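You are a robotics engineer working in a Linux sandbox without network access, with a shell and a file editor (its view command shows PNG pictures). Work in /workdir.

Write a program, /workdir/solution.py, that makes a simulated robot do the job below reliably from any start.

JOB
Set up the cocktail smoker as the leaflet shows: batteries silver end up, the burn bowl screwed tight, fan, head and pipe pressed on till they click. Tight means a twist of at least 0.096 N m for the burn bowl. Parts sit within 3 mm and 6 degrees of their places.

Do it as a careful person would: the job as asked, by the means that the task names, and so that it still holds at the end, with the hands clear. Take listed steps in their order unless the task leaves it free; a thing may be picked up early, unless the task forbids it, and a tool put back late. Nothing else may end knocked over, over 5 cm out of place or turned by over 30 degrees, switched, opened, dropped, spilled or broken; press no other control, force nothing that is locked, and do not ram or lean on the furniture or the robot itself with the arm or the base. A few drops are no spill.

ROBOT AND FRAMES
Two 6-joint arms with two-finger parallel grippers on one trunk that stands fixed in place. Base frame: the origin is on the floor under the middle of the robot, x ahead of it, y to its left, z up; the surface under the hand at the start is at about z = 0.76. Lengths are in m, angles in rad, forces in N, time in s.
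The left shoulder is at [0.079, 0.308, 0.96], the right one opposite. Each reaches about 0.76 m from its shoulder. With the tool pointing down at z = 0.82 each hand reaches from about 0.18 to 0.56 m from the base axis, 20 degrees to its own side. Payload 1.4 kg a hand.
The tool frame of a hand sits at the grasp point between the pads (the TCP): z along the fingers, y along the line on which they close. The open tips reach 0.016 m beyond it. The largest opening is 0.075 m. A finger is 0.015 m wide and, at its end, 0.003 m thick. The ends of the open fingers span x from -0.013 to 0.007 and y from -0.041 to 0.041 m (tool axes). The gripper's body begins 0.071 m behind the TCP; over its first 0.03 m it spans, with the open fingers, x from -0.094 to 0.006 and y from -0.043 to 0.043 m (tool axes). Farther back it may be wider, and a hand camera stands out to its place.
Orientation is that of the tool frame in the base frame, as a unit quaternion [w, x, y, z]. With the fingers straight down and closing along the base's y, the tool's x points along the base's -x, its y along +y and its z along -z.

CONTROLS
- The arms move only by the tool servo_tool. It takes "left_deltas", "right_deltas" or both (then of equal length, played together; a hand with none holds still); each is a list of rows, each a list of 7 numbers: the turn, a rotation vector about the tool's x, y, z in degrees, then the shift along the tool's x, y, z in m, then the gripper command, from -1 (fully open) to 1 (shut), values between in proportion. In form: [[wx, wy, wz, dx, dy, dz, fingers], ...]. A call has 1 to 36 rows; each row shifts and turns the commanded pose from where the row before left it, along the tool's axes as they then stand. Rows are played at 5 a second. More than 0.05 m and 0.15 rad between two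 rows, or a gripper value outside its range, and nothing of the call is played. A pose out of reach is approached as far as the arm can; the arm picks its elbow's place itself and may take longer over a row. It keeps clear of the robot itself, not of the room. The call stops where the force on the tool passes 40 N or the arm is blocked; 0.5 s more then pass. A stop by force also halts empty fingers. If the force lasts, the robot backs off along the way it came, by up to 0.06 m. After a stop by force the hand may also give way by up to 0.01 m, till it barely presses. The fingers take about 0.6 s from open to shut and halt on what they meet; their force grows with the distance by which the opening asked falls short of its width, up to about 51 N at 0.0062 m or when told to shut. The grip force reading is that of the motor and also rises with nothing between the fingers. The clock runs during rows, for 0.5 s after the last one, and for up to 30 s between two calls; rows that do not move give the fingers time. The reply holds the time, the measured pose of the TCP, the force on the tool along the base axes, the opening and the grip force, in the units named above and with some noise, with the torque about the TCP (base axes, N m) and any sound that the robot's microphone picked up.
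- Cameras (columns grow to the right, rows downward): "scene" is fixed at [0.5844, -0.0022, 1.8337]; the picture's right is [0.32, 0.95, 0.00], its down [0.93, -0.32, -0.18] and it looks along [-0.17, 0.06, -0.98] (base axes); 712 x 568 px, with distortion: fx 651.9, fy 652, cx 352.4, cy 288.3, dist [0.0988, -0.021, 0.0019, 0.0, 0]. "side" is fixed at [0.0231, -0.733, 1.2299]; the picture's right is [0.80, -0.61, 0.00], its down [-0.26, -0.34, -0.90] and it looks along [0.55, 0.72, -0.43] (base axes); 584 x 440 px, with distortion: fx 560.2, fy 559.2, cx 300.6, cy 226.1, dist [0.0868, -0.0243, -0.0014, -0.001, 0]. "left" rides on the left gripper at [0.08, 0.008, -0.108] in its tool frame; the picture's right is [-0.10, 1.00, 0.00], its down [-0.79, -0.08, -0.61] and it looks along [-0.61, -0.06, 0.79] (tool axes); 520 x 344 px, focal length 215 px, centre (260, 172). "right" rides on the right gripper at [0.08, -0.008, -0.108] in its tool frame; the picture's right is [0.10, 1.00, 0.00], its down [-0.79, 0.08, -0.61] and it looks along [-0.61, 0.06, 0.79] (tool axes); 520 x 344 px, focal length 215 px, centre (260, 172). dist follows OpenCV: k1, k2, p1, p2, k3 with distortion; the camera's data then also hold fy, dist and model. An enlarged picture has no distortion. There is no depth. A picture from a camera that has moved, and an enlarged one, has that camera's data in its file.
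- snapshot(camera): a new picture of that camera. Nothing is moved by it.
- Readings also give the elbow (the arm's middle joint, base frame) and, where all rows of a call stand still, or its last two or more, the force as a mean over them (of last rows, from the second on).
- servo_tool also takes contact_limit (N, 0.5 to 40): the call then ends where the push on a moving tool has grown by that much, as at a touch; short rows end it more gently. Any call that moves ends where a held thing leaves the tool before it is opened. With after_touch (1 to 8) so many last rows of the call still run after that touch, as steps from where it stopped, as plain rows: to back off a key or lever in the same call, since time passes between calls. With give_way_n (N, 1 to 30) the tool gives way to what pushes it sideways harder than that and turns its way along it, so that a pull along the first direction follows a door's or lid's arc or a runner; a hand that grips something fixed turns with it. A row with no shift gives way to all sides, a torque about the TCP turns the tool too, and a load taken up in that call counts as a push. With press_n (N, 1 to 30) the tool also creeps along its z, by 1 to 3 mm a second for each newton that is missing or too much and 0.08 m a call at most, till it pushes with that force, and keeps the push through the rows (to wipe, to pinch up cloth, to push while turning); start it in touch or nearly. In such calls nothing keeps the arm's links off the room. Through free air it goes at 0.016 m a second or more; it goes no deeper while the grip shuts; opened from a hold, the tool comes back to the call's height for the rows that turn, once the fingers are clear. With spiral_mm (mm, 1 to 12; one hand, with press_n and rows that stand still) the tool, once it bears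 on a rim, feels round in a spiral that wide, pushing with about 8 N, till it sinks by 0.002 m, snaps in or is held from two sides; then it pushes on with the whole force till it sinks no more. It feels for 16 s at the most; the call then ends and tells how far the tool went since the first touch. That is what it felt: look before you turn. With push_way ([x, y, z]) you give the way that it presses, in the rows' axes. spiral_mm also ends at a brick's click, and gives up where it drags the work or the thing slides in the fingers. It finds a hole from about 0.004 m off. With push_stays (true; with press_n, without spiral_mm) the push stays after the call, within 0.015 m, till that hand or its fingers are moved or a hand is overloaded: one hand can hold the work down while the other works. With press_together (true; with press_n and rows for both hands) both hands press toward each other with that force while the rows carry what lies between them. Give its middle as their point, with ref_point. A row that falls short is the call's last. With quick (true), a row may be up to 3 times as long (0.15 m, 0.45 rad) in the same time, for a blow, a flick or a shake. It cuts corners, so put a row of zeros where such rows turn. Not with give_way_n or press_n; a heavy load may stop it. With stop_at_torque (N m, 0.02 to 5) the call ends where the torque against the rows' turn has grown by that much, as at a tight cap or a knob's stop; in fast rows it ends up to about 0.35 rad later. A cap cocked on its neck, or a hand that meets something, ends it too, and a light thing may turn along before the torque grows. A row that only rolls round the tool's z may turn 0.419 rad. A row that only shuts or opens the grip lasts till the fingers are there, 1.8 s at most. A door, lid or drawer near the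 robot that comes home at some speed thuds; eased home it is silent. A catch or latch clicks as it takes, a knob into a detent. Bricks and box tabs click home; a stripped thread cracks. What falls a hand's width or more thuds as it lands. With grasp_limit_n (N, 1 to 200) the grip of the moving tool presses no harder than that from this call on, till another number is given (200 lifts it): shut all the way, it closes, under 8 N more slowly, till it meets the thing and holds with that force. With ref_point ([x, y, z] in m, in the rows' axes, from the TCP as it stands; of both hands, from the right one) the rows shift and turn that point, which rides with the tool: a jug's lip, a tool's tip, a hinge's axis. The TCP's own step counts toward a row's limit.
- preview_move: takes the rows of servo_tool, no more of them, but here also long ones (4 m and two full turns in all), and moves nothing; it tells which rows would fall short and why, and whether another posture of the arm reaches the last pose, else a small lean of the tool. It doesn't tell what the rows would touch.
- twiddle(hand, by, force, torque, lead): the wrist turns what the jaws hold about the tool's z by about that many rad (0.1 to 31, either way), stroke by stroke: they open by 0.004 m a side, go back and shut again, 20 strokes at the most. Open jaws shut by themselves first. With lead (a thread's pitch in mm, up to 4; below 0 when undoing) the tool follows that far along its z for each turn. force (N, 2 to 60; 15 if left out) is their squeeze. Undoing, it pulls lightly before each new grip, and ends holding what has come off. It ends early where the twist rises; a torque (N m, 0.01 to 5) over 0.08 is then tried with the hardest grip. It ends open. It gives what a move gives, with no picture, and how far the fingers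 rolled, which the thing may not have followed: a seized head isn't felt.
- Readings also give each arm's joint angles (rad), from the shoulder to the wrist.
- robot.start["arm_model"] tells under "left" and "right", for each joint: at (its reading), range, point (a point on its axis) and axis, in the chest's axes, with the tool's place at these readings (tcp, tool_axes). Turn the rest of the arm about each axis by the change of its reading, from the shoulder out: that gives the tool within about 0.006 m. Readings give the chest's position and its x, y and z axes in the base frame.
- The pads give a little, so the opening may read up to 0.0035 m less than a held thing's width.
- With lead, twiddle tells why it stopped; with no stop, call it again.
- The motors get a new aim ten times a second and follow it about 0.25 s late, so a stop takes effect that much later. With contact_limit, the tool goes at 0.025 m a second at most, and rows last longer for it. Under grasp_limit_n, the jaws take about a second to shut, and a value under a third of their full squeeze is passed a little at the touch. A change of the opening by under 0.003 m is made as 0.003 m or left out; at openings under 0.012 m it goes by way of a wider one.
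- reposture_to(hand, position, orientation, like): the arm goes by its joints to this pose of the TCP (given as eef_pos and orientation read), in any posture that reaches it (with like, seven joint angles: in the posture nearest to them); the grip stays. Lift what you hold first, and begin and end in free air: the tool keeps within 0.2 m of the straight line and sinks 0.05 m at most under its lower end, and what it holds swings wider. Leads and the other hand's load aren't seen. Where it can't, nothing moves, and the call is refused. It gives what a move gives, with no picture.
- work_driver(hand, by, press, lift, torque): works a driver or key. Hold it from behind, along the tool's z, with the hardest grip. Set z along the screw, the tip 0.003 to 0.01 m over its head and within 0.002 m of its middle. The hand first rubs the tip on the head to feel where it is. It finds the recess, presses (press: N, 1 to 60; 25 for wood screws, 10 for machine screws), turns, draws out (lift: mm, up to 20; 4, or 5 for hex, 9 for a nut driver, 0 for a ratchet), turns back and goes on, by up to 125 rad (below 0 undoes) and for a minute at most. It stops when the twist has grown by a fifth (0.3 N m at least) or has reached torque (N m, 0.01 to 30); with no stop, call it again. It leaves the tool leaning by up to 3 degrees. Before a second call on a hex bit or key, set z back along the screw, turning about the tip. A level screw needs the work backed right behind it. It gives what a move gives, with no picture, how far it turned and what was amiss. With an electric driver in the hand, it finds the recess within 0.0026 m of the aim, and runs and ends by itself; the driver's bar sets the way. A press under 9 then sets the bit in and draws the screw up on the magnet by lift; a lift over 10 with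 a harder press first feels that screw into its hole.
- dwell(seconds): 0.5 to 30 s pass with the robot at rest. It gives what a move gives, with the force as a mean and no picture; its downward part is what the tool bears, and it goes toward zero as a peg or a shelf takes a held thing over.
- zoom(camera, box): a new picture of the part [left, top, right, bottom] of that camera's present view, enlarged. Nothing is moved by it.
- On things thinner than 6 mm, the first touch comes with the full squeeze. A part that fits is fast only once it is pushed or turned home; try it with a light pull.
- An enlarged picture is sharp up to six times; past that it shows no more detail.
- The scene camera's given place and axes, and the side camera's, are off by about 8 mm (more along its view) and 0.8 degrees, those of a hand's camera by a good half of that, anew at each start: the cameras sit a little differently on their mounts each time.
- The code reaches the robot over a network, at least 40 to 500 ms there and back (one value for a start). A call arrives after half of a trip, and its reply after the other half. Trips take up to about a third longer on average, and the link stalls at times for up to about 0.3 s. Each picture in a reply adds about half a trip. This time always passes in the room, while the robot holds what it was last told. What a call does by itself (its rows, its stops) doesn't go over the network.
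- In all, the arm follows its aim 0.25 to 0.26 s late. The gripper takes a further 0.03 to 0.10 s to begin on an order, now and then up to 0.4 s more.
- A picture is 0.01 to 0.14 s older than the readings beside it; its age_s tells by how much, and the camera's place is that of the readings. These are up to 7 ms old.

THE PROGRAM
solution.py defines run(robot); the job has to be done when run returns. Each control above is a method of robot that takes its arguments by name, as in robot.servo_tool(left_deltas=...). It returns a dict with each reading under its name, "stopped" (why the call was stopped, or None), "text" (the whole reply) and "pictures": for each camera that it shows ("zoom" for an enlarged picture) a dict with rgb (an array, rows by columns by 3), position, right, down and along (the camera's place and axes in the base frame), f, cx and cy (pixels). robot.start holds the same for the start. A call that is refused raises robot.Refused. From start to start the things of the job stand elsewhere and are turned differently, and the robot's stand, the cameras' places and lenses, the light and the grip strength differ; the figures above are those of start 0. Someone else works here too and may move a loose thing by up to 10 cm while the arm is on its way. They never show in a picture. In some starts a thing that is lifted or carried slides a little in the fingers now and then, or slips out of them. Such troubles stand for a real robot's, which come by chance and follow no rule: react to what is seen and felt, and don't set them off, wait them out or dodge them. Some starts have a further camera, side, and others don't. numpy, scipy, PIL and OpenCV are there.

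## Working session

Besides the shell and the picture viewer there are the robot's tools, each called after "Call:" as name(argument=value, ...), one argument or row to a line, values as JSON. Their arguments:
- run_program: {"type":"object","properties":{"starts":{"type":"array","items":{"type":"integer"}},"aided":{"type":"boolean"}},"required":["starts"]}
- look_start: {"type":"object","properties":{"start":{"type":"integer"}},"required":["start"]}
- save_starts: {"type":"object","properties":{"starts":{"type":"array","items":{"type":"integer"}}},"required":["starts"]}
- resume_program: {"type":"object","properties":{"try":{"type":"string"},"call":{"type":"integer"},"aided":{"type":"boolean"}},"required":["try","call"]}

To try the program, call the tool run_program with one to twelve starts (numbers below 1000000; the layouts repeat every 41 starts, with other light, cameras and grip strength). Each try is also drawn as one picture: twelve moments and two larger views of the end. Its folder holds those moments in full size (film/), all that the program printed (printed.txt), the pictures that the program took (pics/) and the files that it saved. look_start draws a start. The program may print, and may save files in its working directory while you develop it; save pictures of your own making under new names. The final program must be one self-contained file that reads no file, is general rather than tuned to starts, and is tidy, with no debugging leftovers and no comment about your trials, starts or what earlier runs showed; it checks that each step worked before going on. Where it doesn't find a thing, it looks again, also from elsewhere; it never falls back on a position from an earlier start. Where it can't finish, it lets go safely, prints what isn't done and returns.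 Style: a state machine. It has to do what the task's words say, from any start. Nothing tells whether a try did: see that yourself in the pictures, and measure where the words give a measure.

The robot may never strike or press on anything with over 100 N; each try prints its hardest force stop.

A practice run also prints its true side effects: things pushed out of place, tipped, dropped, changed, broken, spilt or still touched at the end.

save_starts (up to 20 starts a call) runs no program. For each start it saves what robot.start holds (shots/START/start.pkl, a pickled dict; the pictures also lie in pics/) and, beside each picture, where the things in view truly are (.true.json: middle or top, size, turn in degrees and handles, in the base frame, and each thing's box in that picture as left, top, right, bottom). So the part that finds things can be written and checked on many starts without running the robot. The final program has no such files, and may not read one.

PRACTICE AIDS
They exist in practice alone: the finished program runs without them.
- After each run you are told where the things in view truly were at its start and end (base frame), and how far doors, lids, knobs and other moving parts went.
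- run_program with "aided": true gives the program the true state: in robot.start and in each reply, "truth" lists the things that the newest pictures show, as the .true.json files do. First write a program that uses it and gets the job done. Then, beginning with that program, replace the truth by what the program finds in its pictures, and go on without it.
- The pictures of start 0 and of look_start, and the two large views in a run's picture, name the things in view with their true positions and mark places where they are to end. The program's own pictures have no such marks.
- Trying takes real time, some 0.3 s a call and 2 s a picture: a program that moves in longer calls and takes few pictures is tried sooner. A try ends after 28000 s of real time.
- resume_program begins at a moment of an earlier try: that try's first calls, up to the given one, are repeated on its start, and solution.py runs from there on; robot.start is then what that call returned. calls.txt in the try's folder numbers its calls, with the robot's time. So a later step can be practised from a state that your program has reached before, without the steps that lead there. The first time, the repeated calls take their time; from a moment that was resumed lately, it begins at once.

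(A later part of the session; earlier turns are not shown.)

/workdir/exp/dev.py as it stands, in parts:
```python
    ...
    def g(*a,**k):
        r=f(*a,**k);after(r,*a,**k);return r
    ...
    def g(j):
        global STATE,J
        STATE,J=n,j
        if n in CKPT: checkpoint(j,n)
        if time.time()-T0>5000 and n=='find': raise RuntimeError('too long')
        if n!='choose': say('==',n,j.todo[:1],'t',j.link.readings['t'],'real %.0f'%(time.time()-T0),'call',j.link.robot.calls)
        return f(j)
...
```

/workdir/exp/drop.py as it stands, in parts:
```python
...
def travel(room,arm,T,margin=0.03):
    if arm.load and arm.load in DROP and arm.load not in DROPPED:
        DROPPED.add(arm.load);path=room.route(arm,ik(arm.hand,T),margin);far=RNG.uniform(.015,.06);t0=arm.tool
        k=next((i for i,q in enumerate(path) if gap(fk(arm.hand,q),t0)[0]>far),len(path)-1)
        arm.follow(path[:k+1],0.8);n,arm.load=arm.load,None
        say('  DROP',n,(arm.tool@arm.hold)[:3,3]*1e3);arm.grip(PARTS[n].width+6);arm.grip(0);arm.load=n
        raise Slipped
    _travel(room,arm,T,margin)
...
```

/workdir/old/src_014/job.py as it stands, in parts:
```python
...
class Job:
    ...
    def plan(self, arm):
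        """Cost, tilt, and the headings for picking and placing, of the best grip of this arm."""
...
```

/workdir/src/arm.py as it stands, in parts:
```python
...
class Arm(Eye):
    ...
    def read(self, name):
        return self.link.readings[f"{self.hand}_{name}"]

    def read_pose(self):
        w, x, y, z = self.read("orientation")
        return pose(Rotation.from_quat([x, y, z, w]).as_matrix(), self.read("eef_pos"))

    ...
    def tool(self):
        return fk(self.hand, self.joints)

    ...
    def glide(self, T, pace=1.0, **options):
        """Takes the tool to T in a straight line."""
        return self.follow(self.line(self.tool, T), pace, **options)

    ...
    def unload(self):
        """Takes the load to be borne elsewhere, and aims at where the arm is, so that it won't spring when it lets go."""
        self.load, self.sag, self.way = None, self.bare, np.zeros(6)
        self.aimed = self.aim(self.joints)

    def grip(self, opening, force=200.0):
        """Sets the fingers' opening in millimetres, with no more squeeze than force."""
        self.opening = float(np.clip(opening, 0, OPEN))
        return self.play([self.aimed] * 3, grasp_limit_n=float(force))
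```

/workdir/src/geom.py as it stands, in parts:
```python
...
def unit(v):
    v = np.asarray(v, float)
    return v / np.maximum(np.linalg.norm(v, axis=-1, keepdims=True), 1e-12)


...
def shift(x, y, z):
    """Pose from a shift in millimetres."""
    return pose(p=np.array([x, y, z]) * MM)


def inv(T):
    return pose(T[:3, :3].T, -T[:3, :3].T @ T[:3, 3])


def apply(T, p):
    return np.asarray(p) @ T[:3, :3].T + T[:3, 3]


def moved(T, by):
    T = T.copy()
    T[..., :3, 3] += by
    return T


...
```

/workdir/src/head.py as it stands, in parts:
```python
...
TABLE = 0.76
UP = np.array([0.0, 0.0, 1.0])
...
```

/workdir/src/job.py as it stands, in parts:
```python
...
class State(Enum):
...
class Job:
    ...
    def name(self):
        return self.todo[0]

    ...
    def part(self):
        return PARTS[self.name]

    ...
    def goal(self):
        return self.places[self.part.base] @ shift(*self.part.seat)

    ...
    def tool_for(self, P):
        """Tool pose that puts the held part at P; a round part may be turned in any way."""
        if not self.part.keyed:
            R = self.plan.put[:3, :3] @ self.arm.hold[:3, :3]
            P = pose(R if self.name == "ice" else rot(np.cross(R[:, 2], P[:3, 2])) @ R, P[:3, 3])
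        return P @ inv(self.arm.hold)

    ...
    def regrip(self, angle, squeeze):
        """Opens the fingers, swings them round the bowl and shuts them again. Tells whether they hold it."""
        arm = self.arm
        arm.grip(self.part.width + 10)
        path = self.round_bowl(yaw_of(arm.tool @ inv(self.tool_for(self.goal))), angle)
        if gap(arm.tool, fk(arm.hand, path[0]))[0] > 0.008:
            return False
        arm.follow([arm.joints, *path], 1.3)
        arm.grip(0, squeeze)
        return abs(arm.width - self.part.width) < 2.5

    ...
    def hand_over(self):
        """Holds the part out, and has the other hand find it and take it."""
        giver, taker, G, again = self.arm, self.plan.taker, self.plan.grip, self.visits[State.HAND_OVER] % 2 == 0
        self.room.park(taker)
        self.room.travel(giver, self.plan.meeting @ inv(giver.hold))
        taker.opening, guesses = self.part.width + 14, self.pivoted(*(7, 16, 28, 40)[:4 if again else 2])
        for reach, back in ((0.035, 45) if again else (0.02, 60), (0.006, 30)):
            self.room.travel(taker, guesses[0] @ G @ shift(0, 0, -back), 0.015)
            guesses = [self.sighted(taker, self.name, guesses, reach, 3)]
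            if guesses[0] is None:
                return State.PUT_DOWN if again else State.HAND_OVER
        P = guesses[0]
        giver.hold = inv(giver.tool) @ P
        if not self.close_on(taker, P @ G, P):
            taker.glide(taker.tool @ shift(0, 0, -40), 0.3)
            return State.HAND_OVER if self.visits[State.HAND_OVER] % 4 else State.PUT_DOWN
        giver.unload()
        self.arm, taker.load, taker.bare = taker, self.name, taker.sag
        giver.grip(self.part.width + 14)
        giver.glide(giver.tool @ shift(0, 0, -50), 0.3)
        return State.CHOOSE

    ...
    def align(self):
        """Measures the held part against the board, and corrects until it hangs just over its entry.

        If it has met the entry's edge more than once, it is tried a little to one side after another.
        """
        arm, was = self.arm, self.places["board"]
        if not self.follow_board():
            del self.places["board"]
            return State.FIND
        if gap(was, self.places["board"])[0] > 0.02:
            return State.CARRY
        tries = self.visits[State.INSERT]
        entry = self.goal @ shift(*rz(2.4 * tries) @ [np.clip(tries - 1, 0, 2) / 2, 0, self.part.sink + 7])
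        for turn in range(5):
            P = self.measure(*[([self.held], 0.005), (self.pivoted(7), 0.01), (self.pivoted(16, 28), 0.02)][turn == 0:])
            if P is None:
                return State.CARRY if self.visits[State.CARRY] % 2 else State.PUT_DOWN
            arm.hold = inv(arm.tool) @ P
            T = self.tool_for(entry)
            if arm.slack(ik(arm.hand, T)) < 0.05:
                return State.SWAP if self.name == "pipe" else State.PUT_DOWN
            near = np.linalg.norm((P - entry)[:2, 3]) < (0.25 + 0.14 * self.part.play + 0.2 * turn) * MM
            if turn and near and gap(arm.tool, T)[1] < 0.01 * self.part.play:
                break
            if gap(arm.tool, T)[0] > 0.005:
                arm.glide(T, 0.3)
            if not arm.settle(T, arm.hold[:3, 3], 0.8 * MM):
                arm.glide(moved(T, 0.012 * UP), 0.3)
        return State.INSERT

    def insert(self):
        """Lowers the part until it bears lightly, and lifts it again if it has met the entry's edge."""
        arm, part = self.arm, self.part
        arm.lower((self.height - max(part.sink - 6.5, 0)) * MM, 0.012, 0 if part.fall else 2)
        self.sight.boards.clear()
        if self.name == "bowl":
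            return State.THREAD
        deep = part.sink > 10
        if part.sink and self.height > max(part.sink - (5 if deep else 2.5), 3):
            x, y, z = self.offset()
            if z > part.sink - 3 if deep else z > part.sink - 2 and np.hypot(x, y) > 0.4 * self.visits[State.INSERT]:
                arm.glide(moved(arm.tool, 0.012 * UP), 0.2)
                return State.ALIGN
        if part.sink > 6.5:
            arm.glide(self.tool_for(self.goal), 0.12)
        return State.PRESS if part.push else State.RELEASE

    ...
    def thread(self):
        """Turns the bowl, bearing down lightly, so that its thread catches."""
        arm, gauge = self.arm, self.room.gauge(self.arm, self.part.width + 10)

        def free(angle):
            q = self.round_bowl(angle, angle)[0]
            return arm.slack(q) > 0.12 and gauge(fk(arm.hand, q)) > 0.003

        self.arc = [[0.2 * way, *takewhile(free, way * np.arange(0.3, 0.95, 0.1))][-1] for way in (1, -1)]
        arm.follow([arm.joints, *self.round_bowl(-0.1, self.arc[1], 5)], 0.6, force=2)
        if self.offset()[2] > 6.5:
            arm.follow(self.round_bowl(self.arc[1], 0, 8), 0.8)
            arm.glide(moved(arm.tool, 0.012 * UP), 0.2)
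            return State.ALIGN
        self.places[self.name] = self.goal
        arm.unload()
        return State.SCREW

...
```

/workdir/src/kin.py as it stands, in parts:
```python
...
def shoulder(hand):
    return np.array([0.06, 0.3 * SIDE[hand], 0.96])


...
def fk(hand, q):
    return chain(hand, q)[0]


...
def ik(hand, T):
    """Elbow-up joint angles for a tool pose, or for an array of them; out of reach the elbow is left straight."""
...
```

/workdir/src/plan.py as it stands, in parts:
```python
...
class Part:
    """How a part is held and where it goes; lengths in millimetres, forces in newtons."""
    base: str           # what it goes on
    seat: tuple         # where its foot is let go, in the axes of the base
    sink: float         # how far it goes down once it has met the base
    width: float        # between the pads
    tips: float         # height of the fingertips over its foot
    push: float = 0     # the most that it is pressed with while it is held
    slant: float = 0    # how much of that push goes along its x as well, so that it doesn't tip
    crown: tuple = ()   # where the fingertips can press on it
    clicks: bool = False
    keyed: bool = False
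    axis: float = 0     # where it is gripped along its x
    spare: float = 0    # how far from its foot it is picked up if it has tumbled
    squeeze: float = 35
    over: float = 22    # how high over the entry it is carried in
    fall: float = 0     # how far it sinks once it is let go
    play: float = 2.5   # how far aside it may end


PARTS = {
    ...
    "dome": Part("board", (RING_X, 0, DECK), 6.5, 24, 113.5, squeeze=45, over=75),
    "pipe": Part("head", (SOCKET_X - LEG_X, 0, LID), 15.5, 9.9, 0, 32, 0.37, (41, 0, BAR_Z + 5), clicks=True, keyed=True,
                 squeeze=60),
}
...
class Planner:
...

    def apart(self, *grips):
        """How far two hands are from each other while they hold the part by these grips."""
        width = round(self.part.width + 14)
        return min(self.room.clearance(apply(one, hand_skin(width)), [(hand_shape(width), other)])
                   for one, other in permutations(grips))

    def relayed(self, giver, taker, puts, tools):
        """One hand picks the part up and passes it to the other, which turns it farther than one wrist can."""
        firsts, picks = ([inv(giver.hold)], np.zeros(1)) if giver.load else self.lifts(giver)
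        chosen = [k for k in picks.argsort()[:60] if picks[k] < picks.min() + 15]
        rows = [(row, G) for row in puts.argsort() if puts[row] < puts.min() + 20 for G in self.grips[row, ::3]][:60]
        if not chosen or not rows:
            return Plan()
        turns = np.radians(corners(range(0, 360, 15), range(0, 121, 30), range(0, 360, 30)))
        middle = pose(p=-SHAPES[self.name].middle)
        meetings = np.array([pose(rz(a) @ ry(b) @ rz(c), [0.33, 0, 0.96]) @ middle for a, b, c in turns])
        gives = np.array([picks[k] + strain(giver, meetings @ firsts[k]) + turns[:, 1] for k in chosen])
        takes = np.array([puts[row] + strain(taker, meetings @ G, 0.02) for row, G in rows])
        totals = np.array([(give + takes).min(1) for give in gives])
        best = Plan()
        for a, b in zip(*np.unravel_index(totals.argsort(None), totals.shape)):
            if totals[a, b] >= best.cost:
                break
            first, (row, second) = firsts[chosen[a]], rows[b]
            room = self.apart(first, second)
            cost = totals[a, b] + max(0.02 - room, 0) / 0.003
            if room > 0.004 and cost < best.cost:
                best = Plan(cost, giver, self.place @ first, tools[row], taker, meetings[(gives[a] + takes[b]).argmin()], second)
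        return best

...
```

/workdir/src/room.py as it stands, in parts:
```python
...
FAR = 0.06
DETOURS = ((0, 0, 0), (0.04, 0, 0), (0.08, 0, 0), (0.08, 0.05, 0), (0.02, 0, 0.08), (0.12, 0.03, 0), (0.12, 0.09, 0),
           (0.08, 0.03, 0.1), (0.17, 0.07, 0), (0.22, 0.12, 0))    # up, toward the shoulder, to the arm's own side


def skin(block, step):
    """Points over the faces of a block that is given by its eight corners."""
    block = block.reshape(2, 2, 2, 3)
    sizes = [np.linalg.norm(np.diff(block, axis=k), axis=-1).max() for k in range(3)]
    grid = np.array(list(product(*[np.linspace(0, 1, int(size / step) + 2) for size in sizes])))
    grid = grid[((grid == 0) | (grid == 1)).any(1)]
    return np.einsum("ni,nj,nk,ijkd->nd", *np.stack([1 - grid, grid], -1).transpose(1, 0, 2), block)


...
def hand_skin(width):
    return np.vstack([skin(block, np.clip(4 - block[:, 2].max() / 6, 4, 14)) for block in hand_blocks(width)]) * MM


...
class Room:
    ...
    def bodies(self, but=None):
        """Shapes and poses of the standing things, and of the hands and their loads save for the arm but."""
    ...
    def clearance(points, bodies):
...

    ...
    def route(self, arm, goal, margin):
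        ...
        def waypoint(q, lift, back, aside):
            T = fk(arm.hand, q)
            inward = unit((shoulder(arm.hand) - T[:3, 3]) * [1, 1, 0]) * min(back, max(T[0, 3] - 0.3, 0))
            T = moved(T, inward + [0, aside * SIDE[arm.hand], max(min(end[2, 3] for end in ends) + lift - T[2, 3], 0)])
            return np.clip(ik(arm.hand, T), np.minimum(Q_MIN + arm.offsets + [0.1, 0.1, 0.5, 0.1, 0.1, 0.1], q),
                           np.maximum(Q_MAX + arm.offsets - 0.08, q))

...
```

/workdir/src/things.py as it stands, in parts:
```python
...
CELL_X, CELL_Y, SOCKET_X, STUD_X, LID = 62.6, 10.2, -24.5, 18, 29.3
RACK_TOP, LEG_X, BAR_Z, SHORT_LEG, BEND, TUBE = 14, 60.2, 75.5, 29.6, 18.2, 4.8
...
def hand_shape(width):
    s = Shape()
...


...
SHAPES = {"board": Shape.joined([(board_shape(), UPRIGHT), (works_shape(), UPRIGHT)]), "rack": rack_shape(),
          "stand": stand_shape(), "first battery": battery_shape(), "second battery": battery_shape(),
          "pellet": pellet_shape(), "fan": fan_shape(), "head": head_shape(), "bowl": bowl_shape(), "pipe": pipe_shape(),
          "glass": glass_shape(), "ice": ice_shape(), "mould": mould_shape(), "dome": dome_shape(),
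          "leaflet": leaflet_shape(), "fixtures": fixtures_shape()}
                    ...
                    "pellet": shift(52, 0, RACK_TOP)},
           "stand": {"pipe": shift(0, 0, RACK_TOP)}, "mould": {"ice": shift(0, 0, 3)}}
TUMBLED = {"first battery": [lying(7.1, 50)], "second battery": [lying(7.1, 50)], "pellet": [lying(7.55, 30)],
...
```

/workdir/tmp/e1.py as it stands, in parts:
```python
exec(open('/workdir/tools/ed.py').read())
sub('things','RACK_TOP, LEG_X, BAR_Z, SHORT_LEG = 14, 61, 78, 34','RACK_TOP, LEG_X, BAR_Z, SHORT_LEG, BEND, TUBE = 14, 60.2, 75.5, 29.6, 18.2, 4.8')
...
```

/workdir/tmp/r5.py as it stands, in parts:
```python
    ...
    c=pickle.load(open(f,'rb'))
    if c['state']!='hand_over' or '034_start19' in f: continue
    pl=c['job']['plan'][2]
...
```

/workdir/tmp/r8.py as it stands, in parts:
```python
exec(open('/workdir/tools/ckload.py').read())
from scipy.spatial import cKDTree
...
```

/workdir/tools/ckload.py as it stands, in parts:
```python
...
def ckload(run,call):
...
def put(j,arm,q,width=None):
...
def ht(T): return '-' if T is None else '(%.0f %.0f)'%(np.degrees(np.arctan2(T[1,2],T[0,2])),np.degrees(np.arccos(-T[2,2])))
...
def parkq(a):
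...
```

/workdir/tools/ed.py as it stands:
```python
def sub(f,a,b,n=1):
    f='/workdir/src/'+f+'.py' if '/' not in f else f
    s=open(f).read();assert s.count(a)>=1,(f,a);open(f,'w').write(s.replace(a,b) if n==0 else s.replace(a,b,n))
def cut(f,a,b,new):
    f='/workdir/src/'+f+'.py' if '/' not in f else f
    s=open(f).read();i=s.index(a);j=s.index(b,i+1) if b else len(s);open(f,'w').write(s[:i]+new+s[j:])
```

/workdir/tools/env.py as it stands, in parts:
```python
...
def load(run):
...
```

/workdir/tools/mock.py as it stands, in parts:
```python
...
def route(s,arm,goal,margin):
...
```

View /workdir/runs/036_start13/film.png

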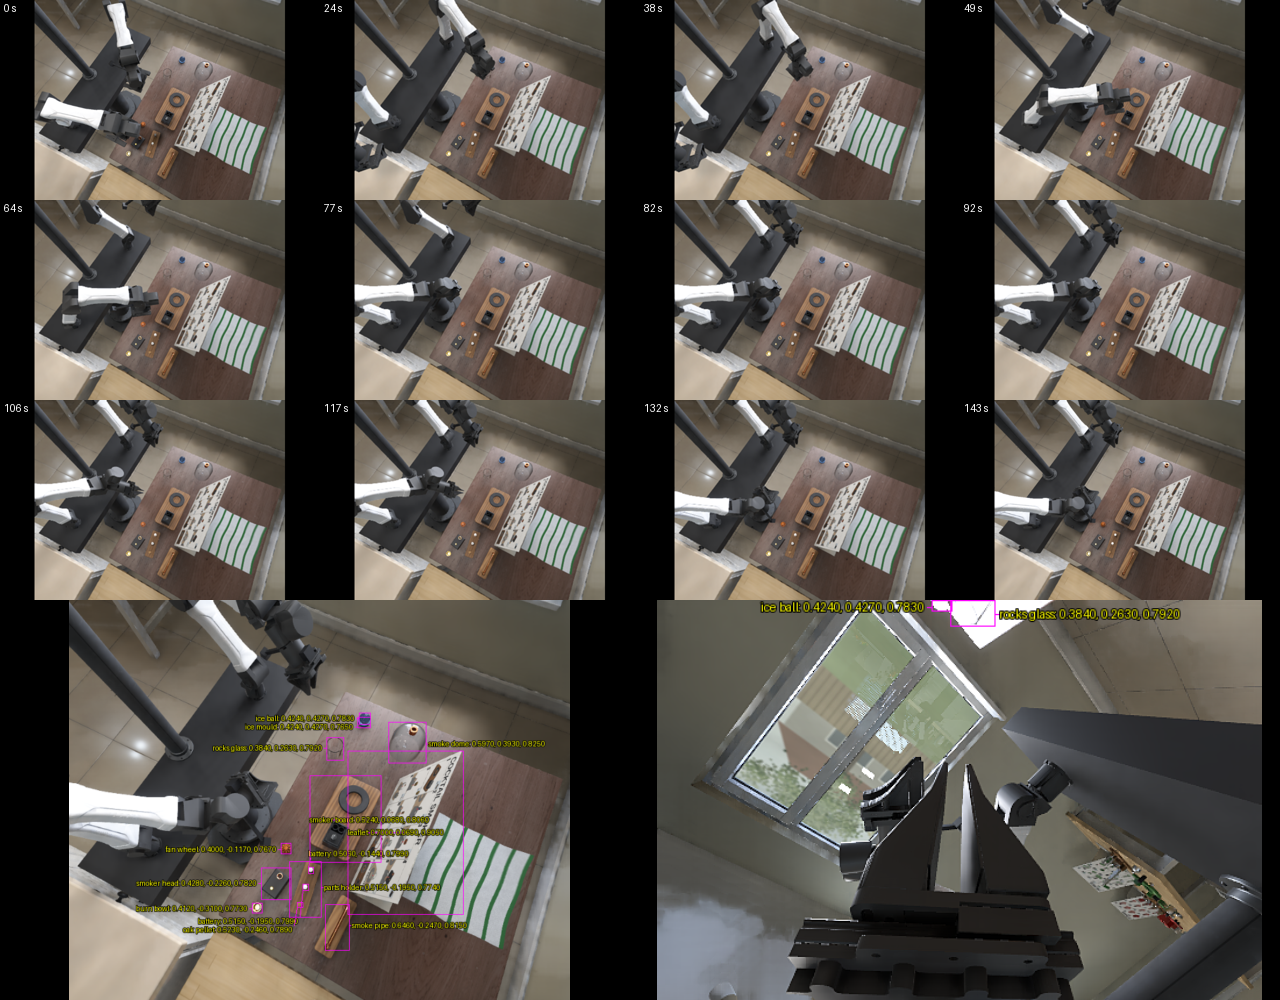

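```bash
cd /workdir && python tmp/r5.py | tail -n +3
```

```text
031_start10/ck_648.pkl  41 [ 7. 15. 10.] [  7. -10.  -7.] read  38 [  8.  48. -66.] [  8.  48. -66.]
031_start11/ck_578.pkl   8 [  8.  34. -79.] [  8.  48. -66.] read   3 [ 106.   24. -102.] [-81.  48. -79.]
031_start5/ck_573.pkl  29 [  7.  20. -17.] [-36. -14. -20.] read  31 [  7.  23. -24.] [-36. -14. -20.]
032_start10/ck_664.pkl  30 [ 106.   24. -102.] [-68.  48. -66.] read  21 [ 106.   24. -102.] [-68.  48. -66.]
032_start10/ck_679.pkl  24 [  8.  48. -66.] [  8.  48. -79.] read  18 [-68.  48. -66.] [ 106.   24. -102.]
032_start10/ck_694.pkl  29 [  76.   24. -102.] [-18.  48. -79.] read  13 [-43.  48. -79.] [  96.   24. -102.]
032_start10/ck_708.pkl  48 [ 7. 14. 16.] [  7. -14. -20.] read  42 [  8.  48. -66.] [  8.  48. -66.]
032_start10/ck_722.pkl  24 [ 7. 15. 10.] [  7. -10. -10.] read  16 [-68.  48. -66.] [ 106.   24. -102.]
032_start10/ck_734.pkl  12 [ 7. 17. -4.] [  7.   7. -10.] read  13 [  7.  21. -20.] [  7.  12. -17.]
033_start12/ck_649.pkl  34 [ 7. 17. -7.] [-25. -10.  -7.] read  30 [ 7. 14. 13.] [-23.   9.  -4.]
033_start14/ck_585.pkl  24 [ 7. 15.  8.] [  7.  -5. -10.] read  28 [ 7. 14. 16.] [  7.  -5. -20.]
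033_start15/ck_612.pkl  25 [  7.  12. -10.] [ 7. 10. -7.] read  28 [  8.  48. -66.] [  8.  48. -66.]
034_start16/ck_607.pkl  17 [ 7. 14. 16.] [  7.  -5. -20.] read   6 [ 7. 14. 13.] [  7. -14. -20.]
035_start13/ck_625.pkl  23 [  7. -12.  -1.] [ 7.  7. 16.] read   7 [ 106.   24. -102.] [-43.  48. -79.]
035_start13/ck_642.pkl  23 [  7. -12.  -1.] [ 7.  7. 16.] read   7 [ 106.   24. -102.] [-43.  48. -79.]
035_start13/ck_664.pkl  30 [-33. -12. -17.] [-6. -7. 16.] read  32 [-21. -12.  -1.] [-9. -7. 13.]
035_start19/ck_616.pkl  25 [ 7. 14. 16.] [  7.  -5. -13.] read  25 [ 7. 17. -7.] [ 7.  9. -4.]
```

```bash
cd /workdir && cat > tmp/e2.py <<'E'
exec(open('/workdir/tools/ed.py').read())
sub('things','"stand": {"pipe": shift(0, 0, RACK_TOP)}','"stand": {"pipe": shift(0, 0, RACK_TOP + 1.3)}')
sub('plan','''    "pipe": Part("head", (SOCKET_X - LEG_X, 0, LID), 15.5, 9.9, 0, 32, 0.37, (41, 0, BAR_Z + 5), clicks=True, keyed=True,
                 squeeze=60),''','''    "pipe": Part("head", (SOCKET_X - LEG_X, 0, LID + 0.5), 17.5, 9.9, 0, 32, 0.37, (41, 0, BAR_Z + TUBE), clicks=True,
                 keyed=True, squeeze=60, seek=1.4),''')
sub('plan','''    play: float = 2.5   # how far aside it may end
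''','''    play: float = 2.5   # how far aside it may end
    seek: float = 0.5   # how far aside it is tried if it keeps meeting the entry's edge
''')
sub('job','[np.clip(tries - 1, 0, 2) / 2, 0, self.part.sink + 7]','[self.part.seek * np.sqrt(max(tries - 1, 0)), 0, self.part.sink + 7]')
sub('job','''                arm.glide(moved(arm.tool, 0.012 * UP), 0.2)
                return State.ALIGN
        if part.sink > 6.5''','''                arm.glide(moved(arm.tool, 0.012 * UP), 0.2)
                return State.ALIGN if self.visits[State.INSERT] % 3 else State.CARRY
        if part.sink > 6.5''')
sub('job','''        self.places[self.name] = self.goal
        arm.unload()
        return State.SCREW''','''        self.places[self.name], arm.bare = self.goal, arm.sag
        arm.unload()
        return State.SCREW''')
sub('job','path[0]))[0] > 0.008','path[0]))[0] > 0.015')
cut('plan','    def apart(self','    def relayed','''    def apart(self, *grips):
        """How far two hands are from each other while they hold the part by these grips; their bodies need twice the room."""
        width = round(self.part.width + 14)
        points = hand_skin(width)
        return min(self.room.clearance(apply(one, some), [(hand_shape(width), other)]) / times
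                   for one, other in permutations(grips) for some, times in ((points, 1), (points[points[:, 2] < -0.06], 2)))

''')
sub('job','''        for reach, back in ((0.035, 45) if again else (0.02, 60), (0.006, 30)):
            self.room.travel(taker, guesses[0] @ G @ shift(0, 0, -back), 0.015)''','''        for reach, back, margin in ((0.035, 45, 0.055) if again else (0.02, 60, 0.04), (0.006, 30, 0.015)):
            self.room.travel(taker, guesses[0] @ G @ shift(0, 0, -back), margin)''')
E
python tmp/e2.py; cat > tmp/r9.py <<'E'
exec(open('/workdir/tools/ckload.py').read())
import glob
for f in sorted(glob.glob('runs/03[1-5]*/ck_*.pkl')):
    c=pickle.load(open(f,'rb'))
    if c['state']!='hand_over' or '034_start19' in f or '032' in f: continue
    j=ckload(f.split('/')[1],int(f.split('_')[-1][:-4]));g,t=j.arm,j.other
    put(j,g,ik(g.hand,j.plan.meeting@inv(g.hold)));t.opening=23.9;put(j,t,parkq(t),23.9)
    out=[]
    for m in (.015,.04,.055):
        path=j.room.route(t,ik(t.hand,j.plan.meeting@j.plan.grip@shift(0,0,-60)),m)
        out.append('n%d true %.0f read %.0f all %.0f'%(len(path),1e3*min(j.room.clearance(apply(fk(t.hand,q),hand_skin(24)),[(hand_shape(9),g.tool)]) for q in path),1e3*min(j.room.clearance(apply(fk(t.hand,q-t.offsets),hand_skin(24)),[(hand_shape(9),g.read_pose())]) for q in path),1e3*min(j.room.clearance(apply(fk(t.hand,q),hand_skin(24)),j.room.bodies(t).values()) for q in path)))
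    print(f[5:],*out,sep=' | ')
E
python tmp/r9.py
```

```text
031_start10/ck_648.pkl | n66 true 17 read -3 all 17 | n82 true 34 read 29 all 34 | n82 true 34 read 29 all 34
031_start11/ck_578.pkl | n74 true 13 read 9 all 13 | n74 true 13 read 9 all 13 | n74 true 13 read 9 all 13
031_start5/ck_573.pkl | n36 true 38 read 34 all 38 | n36 true 38 read 34 all 38 | n36 true 38 read 34 all 38
033_start12/ck_649.pkl | n41 true 39 read 40 all 38 | n41 true 39 read 40 all 38 | n41 true 39 read 40 all 38
033_start14/ck_585.pkl | n61 true 16 read 19 all 16 | n80 true 31 read 30 all 31 | n80 true 31 read 30 all 31
033_start15/ck_612.pkl | n65 true 17 read 8 all 17 | n82 true 30 read 27 all 30 | n85 true 30 read 26 all 30
034_start16/ck_607.pkl | n48 true 35 read 22 all 35 | n48 true 35 read 22 all 35 | n48 true 35 read 22 all 35
035_start13/ck_625.pkl | n88 true 18 read 12 all 18 | n88 true 18 read 12 all 18 | n88 true 18 read 12 all 18
035_start13/ck_642.pkl | n88 true 18 read 12 all 18 | n88 true 18 read 12 all 18 | n88 true 18 read 12 all 18
035_start13/ck_664.pkl | n44 true 55 read 53 all 37 | n44 true 55 read 53 all 37 | n44 true 55 read 53 all 37
035_start19/ck_616.pkl | n53 true 33 read 27 all 33 | n59 true 38 read 29 all 38 | n73 true 38 read 29 all 38
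```

```bash
cd /workdir && cat > tmp/r10.py <<'E'
exec(open('/workdir/tools/ckload.py').read())
import glob
for f in sorted(glob.glob('runs/03[1-5]*/ck_*.pkl')):
    c=pickle.load(open(f,'rb'))
    if c['state']!='hand_over' or '034_start19' in f or '032' in f or '642' in f: continue
    j=ckload(f.split('/')[1],int(f.split('_')[-1][:-4]));g,t=j.arm,j.other
    t.opening=23.9;put(j,t,ik(t.hand,j.plan.meeting@j.plan.grip@shift(0,0,-60)),23.9)
    out=[]
    for m in (.03,.04):
        path=j.room.route(g,ik(g.hand,j.plan.meeting@inv(g.hold)),m)
        out.append('n%d true %.0f read %.0f all %.0f'%(len(path),1e3*min(j.room.clearance(apply(fk(g.hand,q),hand_skin(9)),[(hand_shape(24),t.tool)]) for q in path),1e3*min(j.room.clearance(apply(fk(g.hand,q-g.offsets),hand_skin(9)),[(hand_shape(24),t.read_pose())]) for q in path),1e3*min(j.room.clearance(apply(fk(g.hand,q)@g.hold,SHAPES['pipe'].points),[(hand_shape(24),t.tool)]) for q in path)))
    print(f[5:],*out,path[-1],ht(fk(g.hand,path[-1])),fk(g.hand,path[-1])[:3,3],t.joints,ht(t.tool),t.tool[:3,3],sep=' | ')
E
python tmp/r10.py
```

```text
031_start10/ck_648.pkl | n48 true 41 read 38 all 46 | n54 true 41 read 38 all 46 | [ 0.69  0.35  1.36  1.06  1.08 -0.16] | (95 35) | [0.33 0.01 1.01] | [ 1.46 -0.14  2.31  0.24  2.4  -1.4 ] | (-25 60) | [0.25 0.   1.01]
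031_start11/ck_578.pkl | n56 true 10 read 4 all 45 | n56 true 10 read 4 all 45 | [ 0.7   0.38  1.32  1.23  1.21 -0.18] | (100 24) | [ 0.32 -0.02  1.  ] | [ 1.28 -0.09  1.97  0.71  2.01 -1.48] | (-32 40) | [ 0.27 -0.01  1.03]
031_start5/ck_573.pkl | n58 true 31 read 29 all 38 | n58 true 31 read 29 all 38 | [ 1.28  0.37  1.67  0.93  2.5  -1.37] | (-9 54) | [0.32 0.02 1.01] | [0.13 0.57 1.8  1.47 0.43 1.24] | (-114 71) | [0.33 0.1  0.98]
033_start12/ck_649.pkl | n56 true 16 read 15 all 26 | n56 true 16 read 15 all 26 | [ 1.34  0.2   2.09  0.25  2.68 -1.43] | (2 69) | [0.31 0.   1.01] | [0.21 0.27 1.76 1.22 0.73 1.4 ] | (-108 49) | [0.33 0.09 1.01]
033_start14/ck_585.pkl | n45 true 25 read 29 all 46 | n50 true 25 read 29 all 46 | [ 0.61  0.25  1.54  0.91  0.97 -0.18] | (94 41) | [ 0.33 -0.01  1.  ] | [ 1.43 -0.09  2.2   0.38  2.37 -1.46] | (-22 56) | [ 0.26 -0.    1.02]
033_start15/ck_612.pkl | n52 true 23 read 16 all 41 | n56 true 23 read 16 all 41 | [ 0.68  0.32  1.4   1.05  1.08 -0.17] | (95 35) | [0.32 0.01 1.01] | [ 1.44 -0.16  2.32  0.24  2.39 -1.43] | (-25 60) | [0.25 0.01 1.02]
034_start16/ck_607.pkl | n53 true 38 read 25 all 46 | n51 true 38 read 25 all 46 | [0.6  0.49 1.3  1.07 1.08 0.62] | (96 32) | [0.35 0.02 0.99] | [ 0.37 -0.47  2.71 -0.23  0.56 -1.69] | (-82 77) | [0.31 0.08 1.01]
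035_start13/ck_625.pkl | n67 true 30 read 20 all 46 | n67 true 30 read 20 all 46 | [ 0.55  0.14  1.74  0.85  0.78 -0.67] | (99 50) | [ 0.32 -0.03  1.  ] | [ 1.49  0.77  1.32  1.49  2.7  -0.73] | (16 67) | [ 0.25 -0.05  0.99]
035_start13/ck_664.pkl | n61 true 60 read 60 all 46 | n61 true 60 read 60 all 46 | [0.45 0.02 2.16 0.16 0.73 1.15] | (-83 62) | [0.32 0.01 1.01] | [ 0.36 -0.34  2.51 -0.    0.72 -1.55] | (75 69) | [ 0.35 -0.09  1.  ]
035_start19/ck_616.pkl | n63 true 40 read 33 all 46 | n61 true 37 read 30 all 43 | [0.64 0.45 1.28 1.11 1.   0.07] | (102 36) | [0.33 0.02 1.  ] | [ 1.13 -0.58  2.96 -0.57  1.77 -1.78] | (-53 77) | [0.26 0.05 1.  ]
```

```bash
cd /workdir && cat > tmp/r11.py <<'E'
exec(open('/workdir/tools/ckload.py').read())
import glob
src=open('src/room.py').read().replace('T[0, 3] - 0.3,','T[0, 3] - LIM,');exec(src)
for run,call in (('035_start13',625),('031_start11',578),('031_start10',648)):
    j=ckload(run,call);g,t=j.arm,j.other
    put(j,g,ik(g.hand,j.plan.meeting@inv(g.hold)));t.opening=23.9;put(j,t,parkq(t),23.9)
    LIM=0
    for lift in (0,.04,.08,.12,.17,.22):
      out=[]
      for back,aside in ((0,0),(.05,0),(.1,0),(.15,0),(.2,0),(0,.08),(0,-.08),(.1,-.08)):
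        DETOURS=((lift,back,aside),)
        path=j.room.route(t,ik(t.hand,j.plan.meeting@j.plan.grip@shift(0,0,-60)),.04)
        out.append('%4.0f'%(1e3*min(j.room.clearance(apply(fk(t.hand,q),hand_skin(24)),j.room.bodies(t).values()) for q in path)))
      print(run,lift,*out)
E
python tmp/r11.py
```

```text
035_start13 0  -19    3   30   30   30    1  -57   30
035_start13 0.04  -19    3   30   30   30    7  -34   30
035_start13 0.08  -19   -6   22   30   30   11  -30   30
035_start13 0.12  -36  -14   10   30   30   -3  -33   30
035_start13 0.17  -37  -10   17   30   30   -1  -38   20
035_start13 0.22  -36  -19   14   29   30    6  -36   16
031_start11 0   12   13   13   13   13   13  -19   13
031_start11 0.04    1   13   13   13   13   13  -19   13
031_start11 0.08   -3   13   13   13   13   13  -16   12
031_start11 0.12   -5    8   13   13   13    7  -15    9
031_start11 0.17   -6    1    6   10   13   -0  -38    7
031_start11 0.22  -38    0    3    6   10  -10  -38    8
031_start10 0    7   36   36   36   36   34  -16   36
031_start10 0.04   17   36   36   36   36   34  -15   36
031_start10 0.08    8   29   36   36   36   33  -19   36
031_start10 0.12   15   23   31   36   36   23  -10   36
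031_start10 0.17   16   22   28   36   36   16   10   33
031_start10 0.22   15   22   28   36   36   13   20   31
```

```bash
cd /workdir && cat > tmp/e3.py <<'E'
exec(open('/workdir/tools/ed.py').read())
cut('room','DETOURS = ','\n\ndef skin','''DETOURS = ((0, 0, 0), (0.04, 0, 0), (0.08, 0, 0), (0.08, 0.05, 0), (0.02, 0, 0.08), (0.12, 0.03, 0),
           (0.02, 0.14, 0), (0.12, 0.09, 0), (0.08, 0.03, 0.1), (0.17, 0.07, 0),
           (0.22, 0.12, 0))    # up, toward the shoulder, to the arm's own side
''')
sub('room','''            inward = unit((shoulder(arm.hand) - T[:3, 3]) * [1, 1, 0]) * min(back, max(T[0, 3] - 0.3, 0))
''','''            inward = (shoulder(arm.hand) - T[:3, 3]) * [1, 1, 0]
            inward = unit(inward) * np.clip(T[0, 3] - 0.33 if arm.load else np.linalg.norm(inward) - 0.24, 0, back)
''')
E
python tmp/e3.py; python tmp/r9.py; cat > tmp/r12.py <<'E'
exec(open('/workdir/tools/ckload.py').read())
import glob
for f in sorted(glob.glob('runs/03[35]*/ck_*.pkl'),key=lambda f:(f.split('/')[1],int(f.split('_')[-1][:-4]))):
    c=pickle.load(open(f,'rb'))
    if c['state']!='carry': continue
    j=ckload(f.split('/')[1],int(f.split('_')[-1][:-4]));a=j.arm;put(j,j.other,parkq(j.other))
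    path=j.room.route(a,ik(a.hand,j.tool_for(j.goal@shift(0,0,j.part.sink+j.part.over))),.03)
    P=np.array([(fk(a.hand,q)@a.hold)[:3,3] for q in path]);L=np.r_[0,np.cumsum(np.linalg.norm(np.diff(P,axis=0),axis=1))]
    Q=np.array([np.interp(np.linspace(0,L[-1],9),L,v) for v in P.T])
    print(f[5:],j.name[:6],'len %.0f'%(L[-1]*1e3),'z',((Q[2]-TABLE)*1e3).round(),'x',(Q[0]*1e3).round())
E
python tmp/r12.py
```

```text
031_start10/ck_648.pkl | n66 true 17 read -3 all 17 | n82 true 39 read 34 all 36 | n82 true 39 read 34 all 36
031_start11/ck_578.pkl | n74 true 13 read 9 all 13 | n74 true 13 read 9 all 13 | n74 true 13 read 9 all 13
031_start5/ck_573.pkl | n36 true 38 read 34 all 38 | n36 true 38 read 34 all 38 | n36 true 38 read 34 all 38
033_start12/ck_649.pkl | n41 true 39 read 40 all 38 | n41 true 39 read 40 all 38 | n41 true 39 read 40 all 38
033_start14/ck_585.pkl | n61 true 16 read 19 all 16 | n80 true 31 read 30 all 31 | n80 true 31 read 30 all 31
033_start15/ck_612.pkl | n65 true 17 read 8 all 17 | n82 true 30 read 27 all 30 | n81 true 30 read 29 all 30
034_start16/ck_607.pkl | n48 true 35 read 22 all 35 | n48 true 35 read 22 all 35 | n48 true 35 read 22 all 35
035_start13/ck_625.pkl | n81 true 30 read 21 all 30 | n81 true 30 read 21 all 30 | n81 true 30 read 21 all 30
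035_start13/ck_642.pkl | n81 true 30 read 21 all 30 | n81 true 30 read 21 all 30 | n81 true 30 read 21 all 30
035_start13/ck_664.pkl | n44 true 55 read 53 all 37 | n44 true 55 read 53 all 37 | n44 true 55 read 53 all 37
035_start19/ck_616.pkl | n53 true 33 read 27 all 33 | n59 true 38 read 29 all 38 | n73 true 38 read 29 all 38
033_start12/ck_73.pkl first  len 279 z [ 40.  74. 109. 120. 121. 121. 120. 120.  98.] x [568. 570. 569. 569. 569. 566. 560. 551. 547.]
033_start12/ck_119.pkl second len 341 z [ 44.  86. 124. 126. 127. 127. 126. 125.  98.] x [557. 560. 558. 562. 561. 556. 547. 533. 527.]
033_start12/ck_176.pkl fan len 287 z [ 30.  65. 100. 134. 151. 152. 151. 141. 113.] x [424. 421. 415. 407. 421. 457. 491. 521. 540.]
033_start12/ck_230.pkl head len 420 z [ 30.  82. 132. 157. 164. 164. 159. 146. 102.] x [450. 445. 430. 442. 471. 493. 508. 517. 539.]
033_start12/ck_329.pkl bowl len 363 z [ 28.  74. 112. 126. 137. 143. 145. 142. 134.] x [385. 389. 393. 426. 457. 486. 510. 529. 541.]
033_start12/ck_437.pkl pellet len 390 z [ 43.  91. 138. 164. 165. 166. 165. 163. 151.] x [546. 539. 526. 522. 530. 532. 528. 519. 540.]
033_start12/ck_491.pkl glass len 263 z [27. 60. 73. 78. 81. 80. 77. 70. 47.] x [369. 369. 392. 421. 449. 476. 500. 521. 528.]
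033_start12/ck_550.pkl ice len 374 z [ 32.  78. 114. 122. 125. 125. 123. 117.  95.] x [360. 363. 372. 412. 447. 478. 502. 519. 526.]
033_start12/ck_601.pkl dome len 425 z [ 19.  72. 122. 139. 139. 139. 139. 139. 100.] x [528. 522. 507. 507. 514. 515. 510. 499. 527.]
033_start12/ck_661.pkl pipe len 454 z [175. 231. 223. 181. 160. 159. 176. 200. 143.] x [339. 341. 337. 360. 400. 447. 494. 533. 533.]
033_start13/ck_91.pkl first  len 430 z [ 28.  81. 132. 152. 154. 154. 152. 144.  98.] x [514. 506. 491. 500. 517. 526. 526. 522. 546.]
033_start13/ck_130.pkl first  len 306 z [ 37.  75. 114. 121. 123. 123. 122. 119.  98.] x [515. 518. 516. 530. 542. 549. 551. 549. 545.]
033_start14/ck_73.pkl first  len 299 z [ 42.  79. 117. 125. 127. 127. 126. 123.  98.] x [533. 535. 533. 546. 557. 564. 567. 565. 564.]
033_start14/ck_125.pkl second len 354 z [ 42.  86. 123. 126. 127. 127. 126. 124.  98.] x [530. 532. 533. 547. 556. 559. 557. 549. 544.]
033_start14/ck_178.pkl fan len 352 z [ 30.  74. 116. 152. 159. 161. 158. 148. 114.] x [375. 372. 363. 359. 401. 445. 489. 530. 555.]
033_start14/ck_226.pkl head len 677 z [ 28. 111. 187. 249. 262. 259. 234. 173. 102.] x [430. 418. 382. 331. 389. 431. 465. 516. 555.]
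033_start14/ck_278.pkl bowl len 502 z [ 26.  88. 146. 156. 161. 161. 157. 150. 134.] x [421. 413. 392. 438. 475. 503. 521. 528. 554.]
033_start14/ck_386.pkl pellet len 405 z [ 43.  93. 142. 164. 166. 166. 166. 164. 151.] x [527. 520. 506. 507. 522. 531. 533. 530. 554.]
033_start14/ck_436.pkl glass len 242 z [23. 53. 67. 71. 73. 73. 71. 66. 47.] x [410. 411. 427. 453. 477. 501. 523. 544. 552.]
033_start14/ck_482.pkl ice len 408 z [ 33.  78. 114. 120. 123. 122. 119. 112.  95.] x [428. 405. 384. 422. 453. 478. 496. 509. 553.]
033_start14/ck_524.pkl dome len 332 z [ 19.  60. 101. 139. 139. 139. 139. 133. 100.] x [559. 554. 544. 529. 533. 534. 531. 530. 554.]
033_start14/ck_598.pkl pipe len 297 z [156. 193. 199. 199. 196. 192. 185. 178. 143.] x [346. 346. 380. 417. 454. 489. 523. 555. 557.]
033_start15/ck_73.pkl first  len 243 z [ 39.  69.  99. 120. 121. 121. 121. 120.  98.] x [505. 508. 507. 509. 517. 522. 524. 524. 523.]
033_start15/ck_128.pkl second len 301 z [ 43.  80. 118. 123. 124. 124. 124. 123.  98.] x [518. 521. 519. 522. 522. 520. 514. 506. 502.]
033_start15/ck_190.pkl fan len 299 z [ 29.  66. 103. 138. 153. 156. 154. 142. 114.] x [382. 379. 372. 361. 381. 418. 455. 489. 510.]
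033_start15/ck_239.pkl head len 617 z [ 33. 109. 185. 253. 260. 257. 226. 168. 102.] x [361. 371. 357. 322. 368. 398. 432. 476. 511.]
033_start15/ck_300.pkl bowl len 428 z [ 31.  61.  78.  95. 112. 128. 140. 143. 134.] x [346. 353. 375. 387. 391. 385. 412. 461. 508.]
033_start15/ck_407.pkl pellet len 350 z [ 45.  88. 130. 165. 165. 165. 165. 165. 151.] x [526. 520. 509. 497. 500. 499. 494. 484. 509.]
033_start15/ck_459.pkl glass len 183 z [23. 46. 63. 63. 64. 64. 63. 63. 47.] x [524. 524. 524. 527. 528. 528. 526. 523. 522.]
033_start15/ck_520.pkl ice len 424 z [ 32.  85. 114. 118. 119. 119. 118. 115.  95.] x [442. 445. 459. 488. 509. 523. 529. 528. 522.]
033_start15/ck_561.pkl dome len 667 z [ 10.  89. 163. 228. 237. 238. 224. 168. 100.] x [675. 649. 609. 557. 520. 469. 424. 479. 523.]
033_start15/ck_628.pkl pipe len 271 z [162. 196. 206. 207. 206. 200. 191. 177. 143.] x [354. 354. 379. 411. 445. 477. 504. 522. 522.]
035_start13/ck_95.pkl first  len 256 z [ 38.  70. 102. 120. 122. 123. 122. 120.  98.] x [509. 512. 511. 516. 529. 538. 544. 546. 546.]
035_start13/ck_166.pkl second len 314 z [ 42.  82. 121. 125. 126. 126. 125. 123.  98.] x [517. 520. 518. 528. 535. 537. 535. 529. 525.]
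035_start13/ck_219.pkl fan len 237 z [ 30.  59.  89. 112. 117. 121. 122. 120. 113.] x [405. 408. 407. 413. 438. 463. 488. 513. 536.]
035_start13/ck_268.pkl head len 414 z [ 27.  79. 128. 155. 162. 163. 157. 145. 102.] x [428. 422. 408. 421. 453. 480. 499. 511. 535.]
035_start13/ck_333.pkl bowl len 459 z [ 29.  85. 140. 158. 164. 164. 161. 153. 134.] x [409. 402. 383. 413. 449. 477. 496. 507. 535.]
035_start13/ck_437.pkl pellet len 368 z [ 45.  91. 135. 166. 168. 168. 167. 166. 151.] x [526. 520. 508. 500. 511. 516. 516. 511. 535.]
035_start13/ck_491.pkl glass len 257 z [26. 58. 70. 74. 77. 77. 74. 69. 47.] x [407. 407. 427. 453. 477. 499. 518. 534. 540.]
035_start13/ck_537.pkl ice len 430 z [ 34.  87. 115. 118. 119. 119. 117. 115.  95.] x [456. 458. 473. 501. 523. 537. 544. 544. 540.]
035_start13/ck_576.pkl dome len 414 z [ 27.  50.  75.  91. 105. 120. 134. 144. 100.] x [618. 572. 527. 532. 536. 534. 525. 514. 540.]
035_start13/ck_676.pkl pipe len 311 z [169. 208. 210. 208. 203. 197. 188. 179. 143.] x [311. 311. 348. 386. 424. 462. 500. 536. 539.]
035_start17/ck_95.pkl first  len 250 z [ 43.  74. 105. 124. 126. 127. 125. 123.  98.] x [530. 533. 532. 536. 546. 553. 556. 555. 555.]
035_start17/ck_152.pkl second len 299 z [ 41.  78. 115. 121. 121. 121. 121. 121.  98.] x [548. 551. 549. 551. 552. 550. 545. 538. 534.]
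035_start17/ck_206.pkl fan len 259 z [ 32.  64.  96. 115. 121. 124. 124. 121. 113.] x [372. 374. 374. 388. 418. 450. 482. 514. 545.]
035_start17/ck_270.pkl head len 410 z [ 28.  79. 128. 156. 164. 165. 159. 145. 102.] x [424. 419. 404. 417. 452. 482. 505. 521. 545.]
035_start17/ck_328.pkl bowl len 502 z [ 29.  91. 149. 161. 167. 167. 163. 154. 134.] x [388. 381. 359. 408. 450. 482. 504. 516. 545.]
035_start18/ck_107.pkl first  len 286 z [ 39.  74. 110. 120. 121. 121. 121. 120.  98.] x [541. 544. 542. 547. 552. 554. 553. 548. 544.]
035_start18/ck_163.pkl second len 346 z [ 40.  83. 120. 121. 122. 122. 121. 120.  98.] x [541. 543. 542. 548. 550. 548. 541. 531. 524.]
035_start18/ck_215.pkl fan len 278 z [ 29.  63.  97. 130. 151. 154. 152. 140. 113.] x [465. 461. 454. 444. 448. 473. 496. 516. 536.]
035_start18/ck_267.pkl head len 437 z [ 27.  82. 134. 153. 158. 158. 155. 147. 102.] x [452. 445. 429. 447. 475. 495. 506. 509. 534.]
035_start18/ck_319.pkl bowl len 371 z [ 29.  76. 114. 127. 137. 143. 144. 141. 134.] x [367. 371. 377. 412. 445. 474. 500. 520. 534.]
035_start19/ck_103.pkl first  len 242 z [ 41.  71. 101. 122. 124. 125. 124. 122.  98.] x [493. 495. 494. 498. 511. 520. 526. 528. 528.]
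035_start19/ck_148.pkl second len 292 z [ 41.  77. 114. 121. 122. 122. 122. 121.  98.] x [507. 510. 508. 512. 515. 516. 514. 508. 506.]
035_start19/ck_199.pkl fan len 244 z [ 31.  61.  91. 113. 120. 123. 124. 121. 113.] x [365. 367. 366. 375. 402. 430. 458. 486. 513.]
035_start19/ck_247.pkl head len 617 z [ 29. 106. 180. 248. 256. 253. 225. 167. 102.] x [384. 387. 368. 331. 372. 399. 431. 476. 513.]
035_start19/ck_332.pkl bowl len 326 z [ 29.  70. 110. 124. 135. 142. 145. 142. 134.] x [328. 332. 329. 364. 399. 432. 463. 491. 514.]
035_start19/ck_427.pkl pellet len 347 z [ 42.  85. 127. 162. 162. 162. 162. 162. 151.] x [518. 512. 502. 489. 495. 497. 494. 486. 512.]
035_start19/ck_471.pkl glass len 275 z [22. 56. 65. 68. 69. 69. 67. 64. 47.] x [455. 456. 473. 492. 507. 519. 527. 531. 532.]
035_start19/ck_522.pkl ice len 390 z [ 30.  79. 110. 112. 112. 112. 112. 111.  95.] x [524. 526. 530. 543. 551. 554. 551. 542. 533.]
035_start19/ck_561.pkl dome len 514 z [ 14.  71. 123. 157. 169. 178. 184. 152. 100.] x [670. 640. 602. 572. 553. 523. 484. 499. 533.]
035_start19/ck_630.pkl pipe len 272 z [164. 198. 201. 198. 195. 192. 187. 177. 143.] x [353. 353. 380. 413. 447. 481. 511. 529. 529.]
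```

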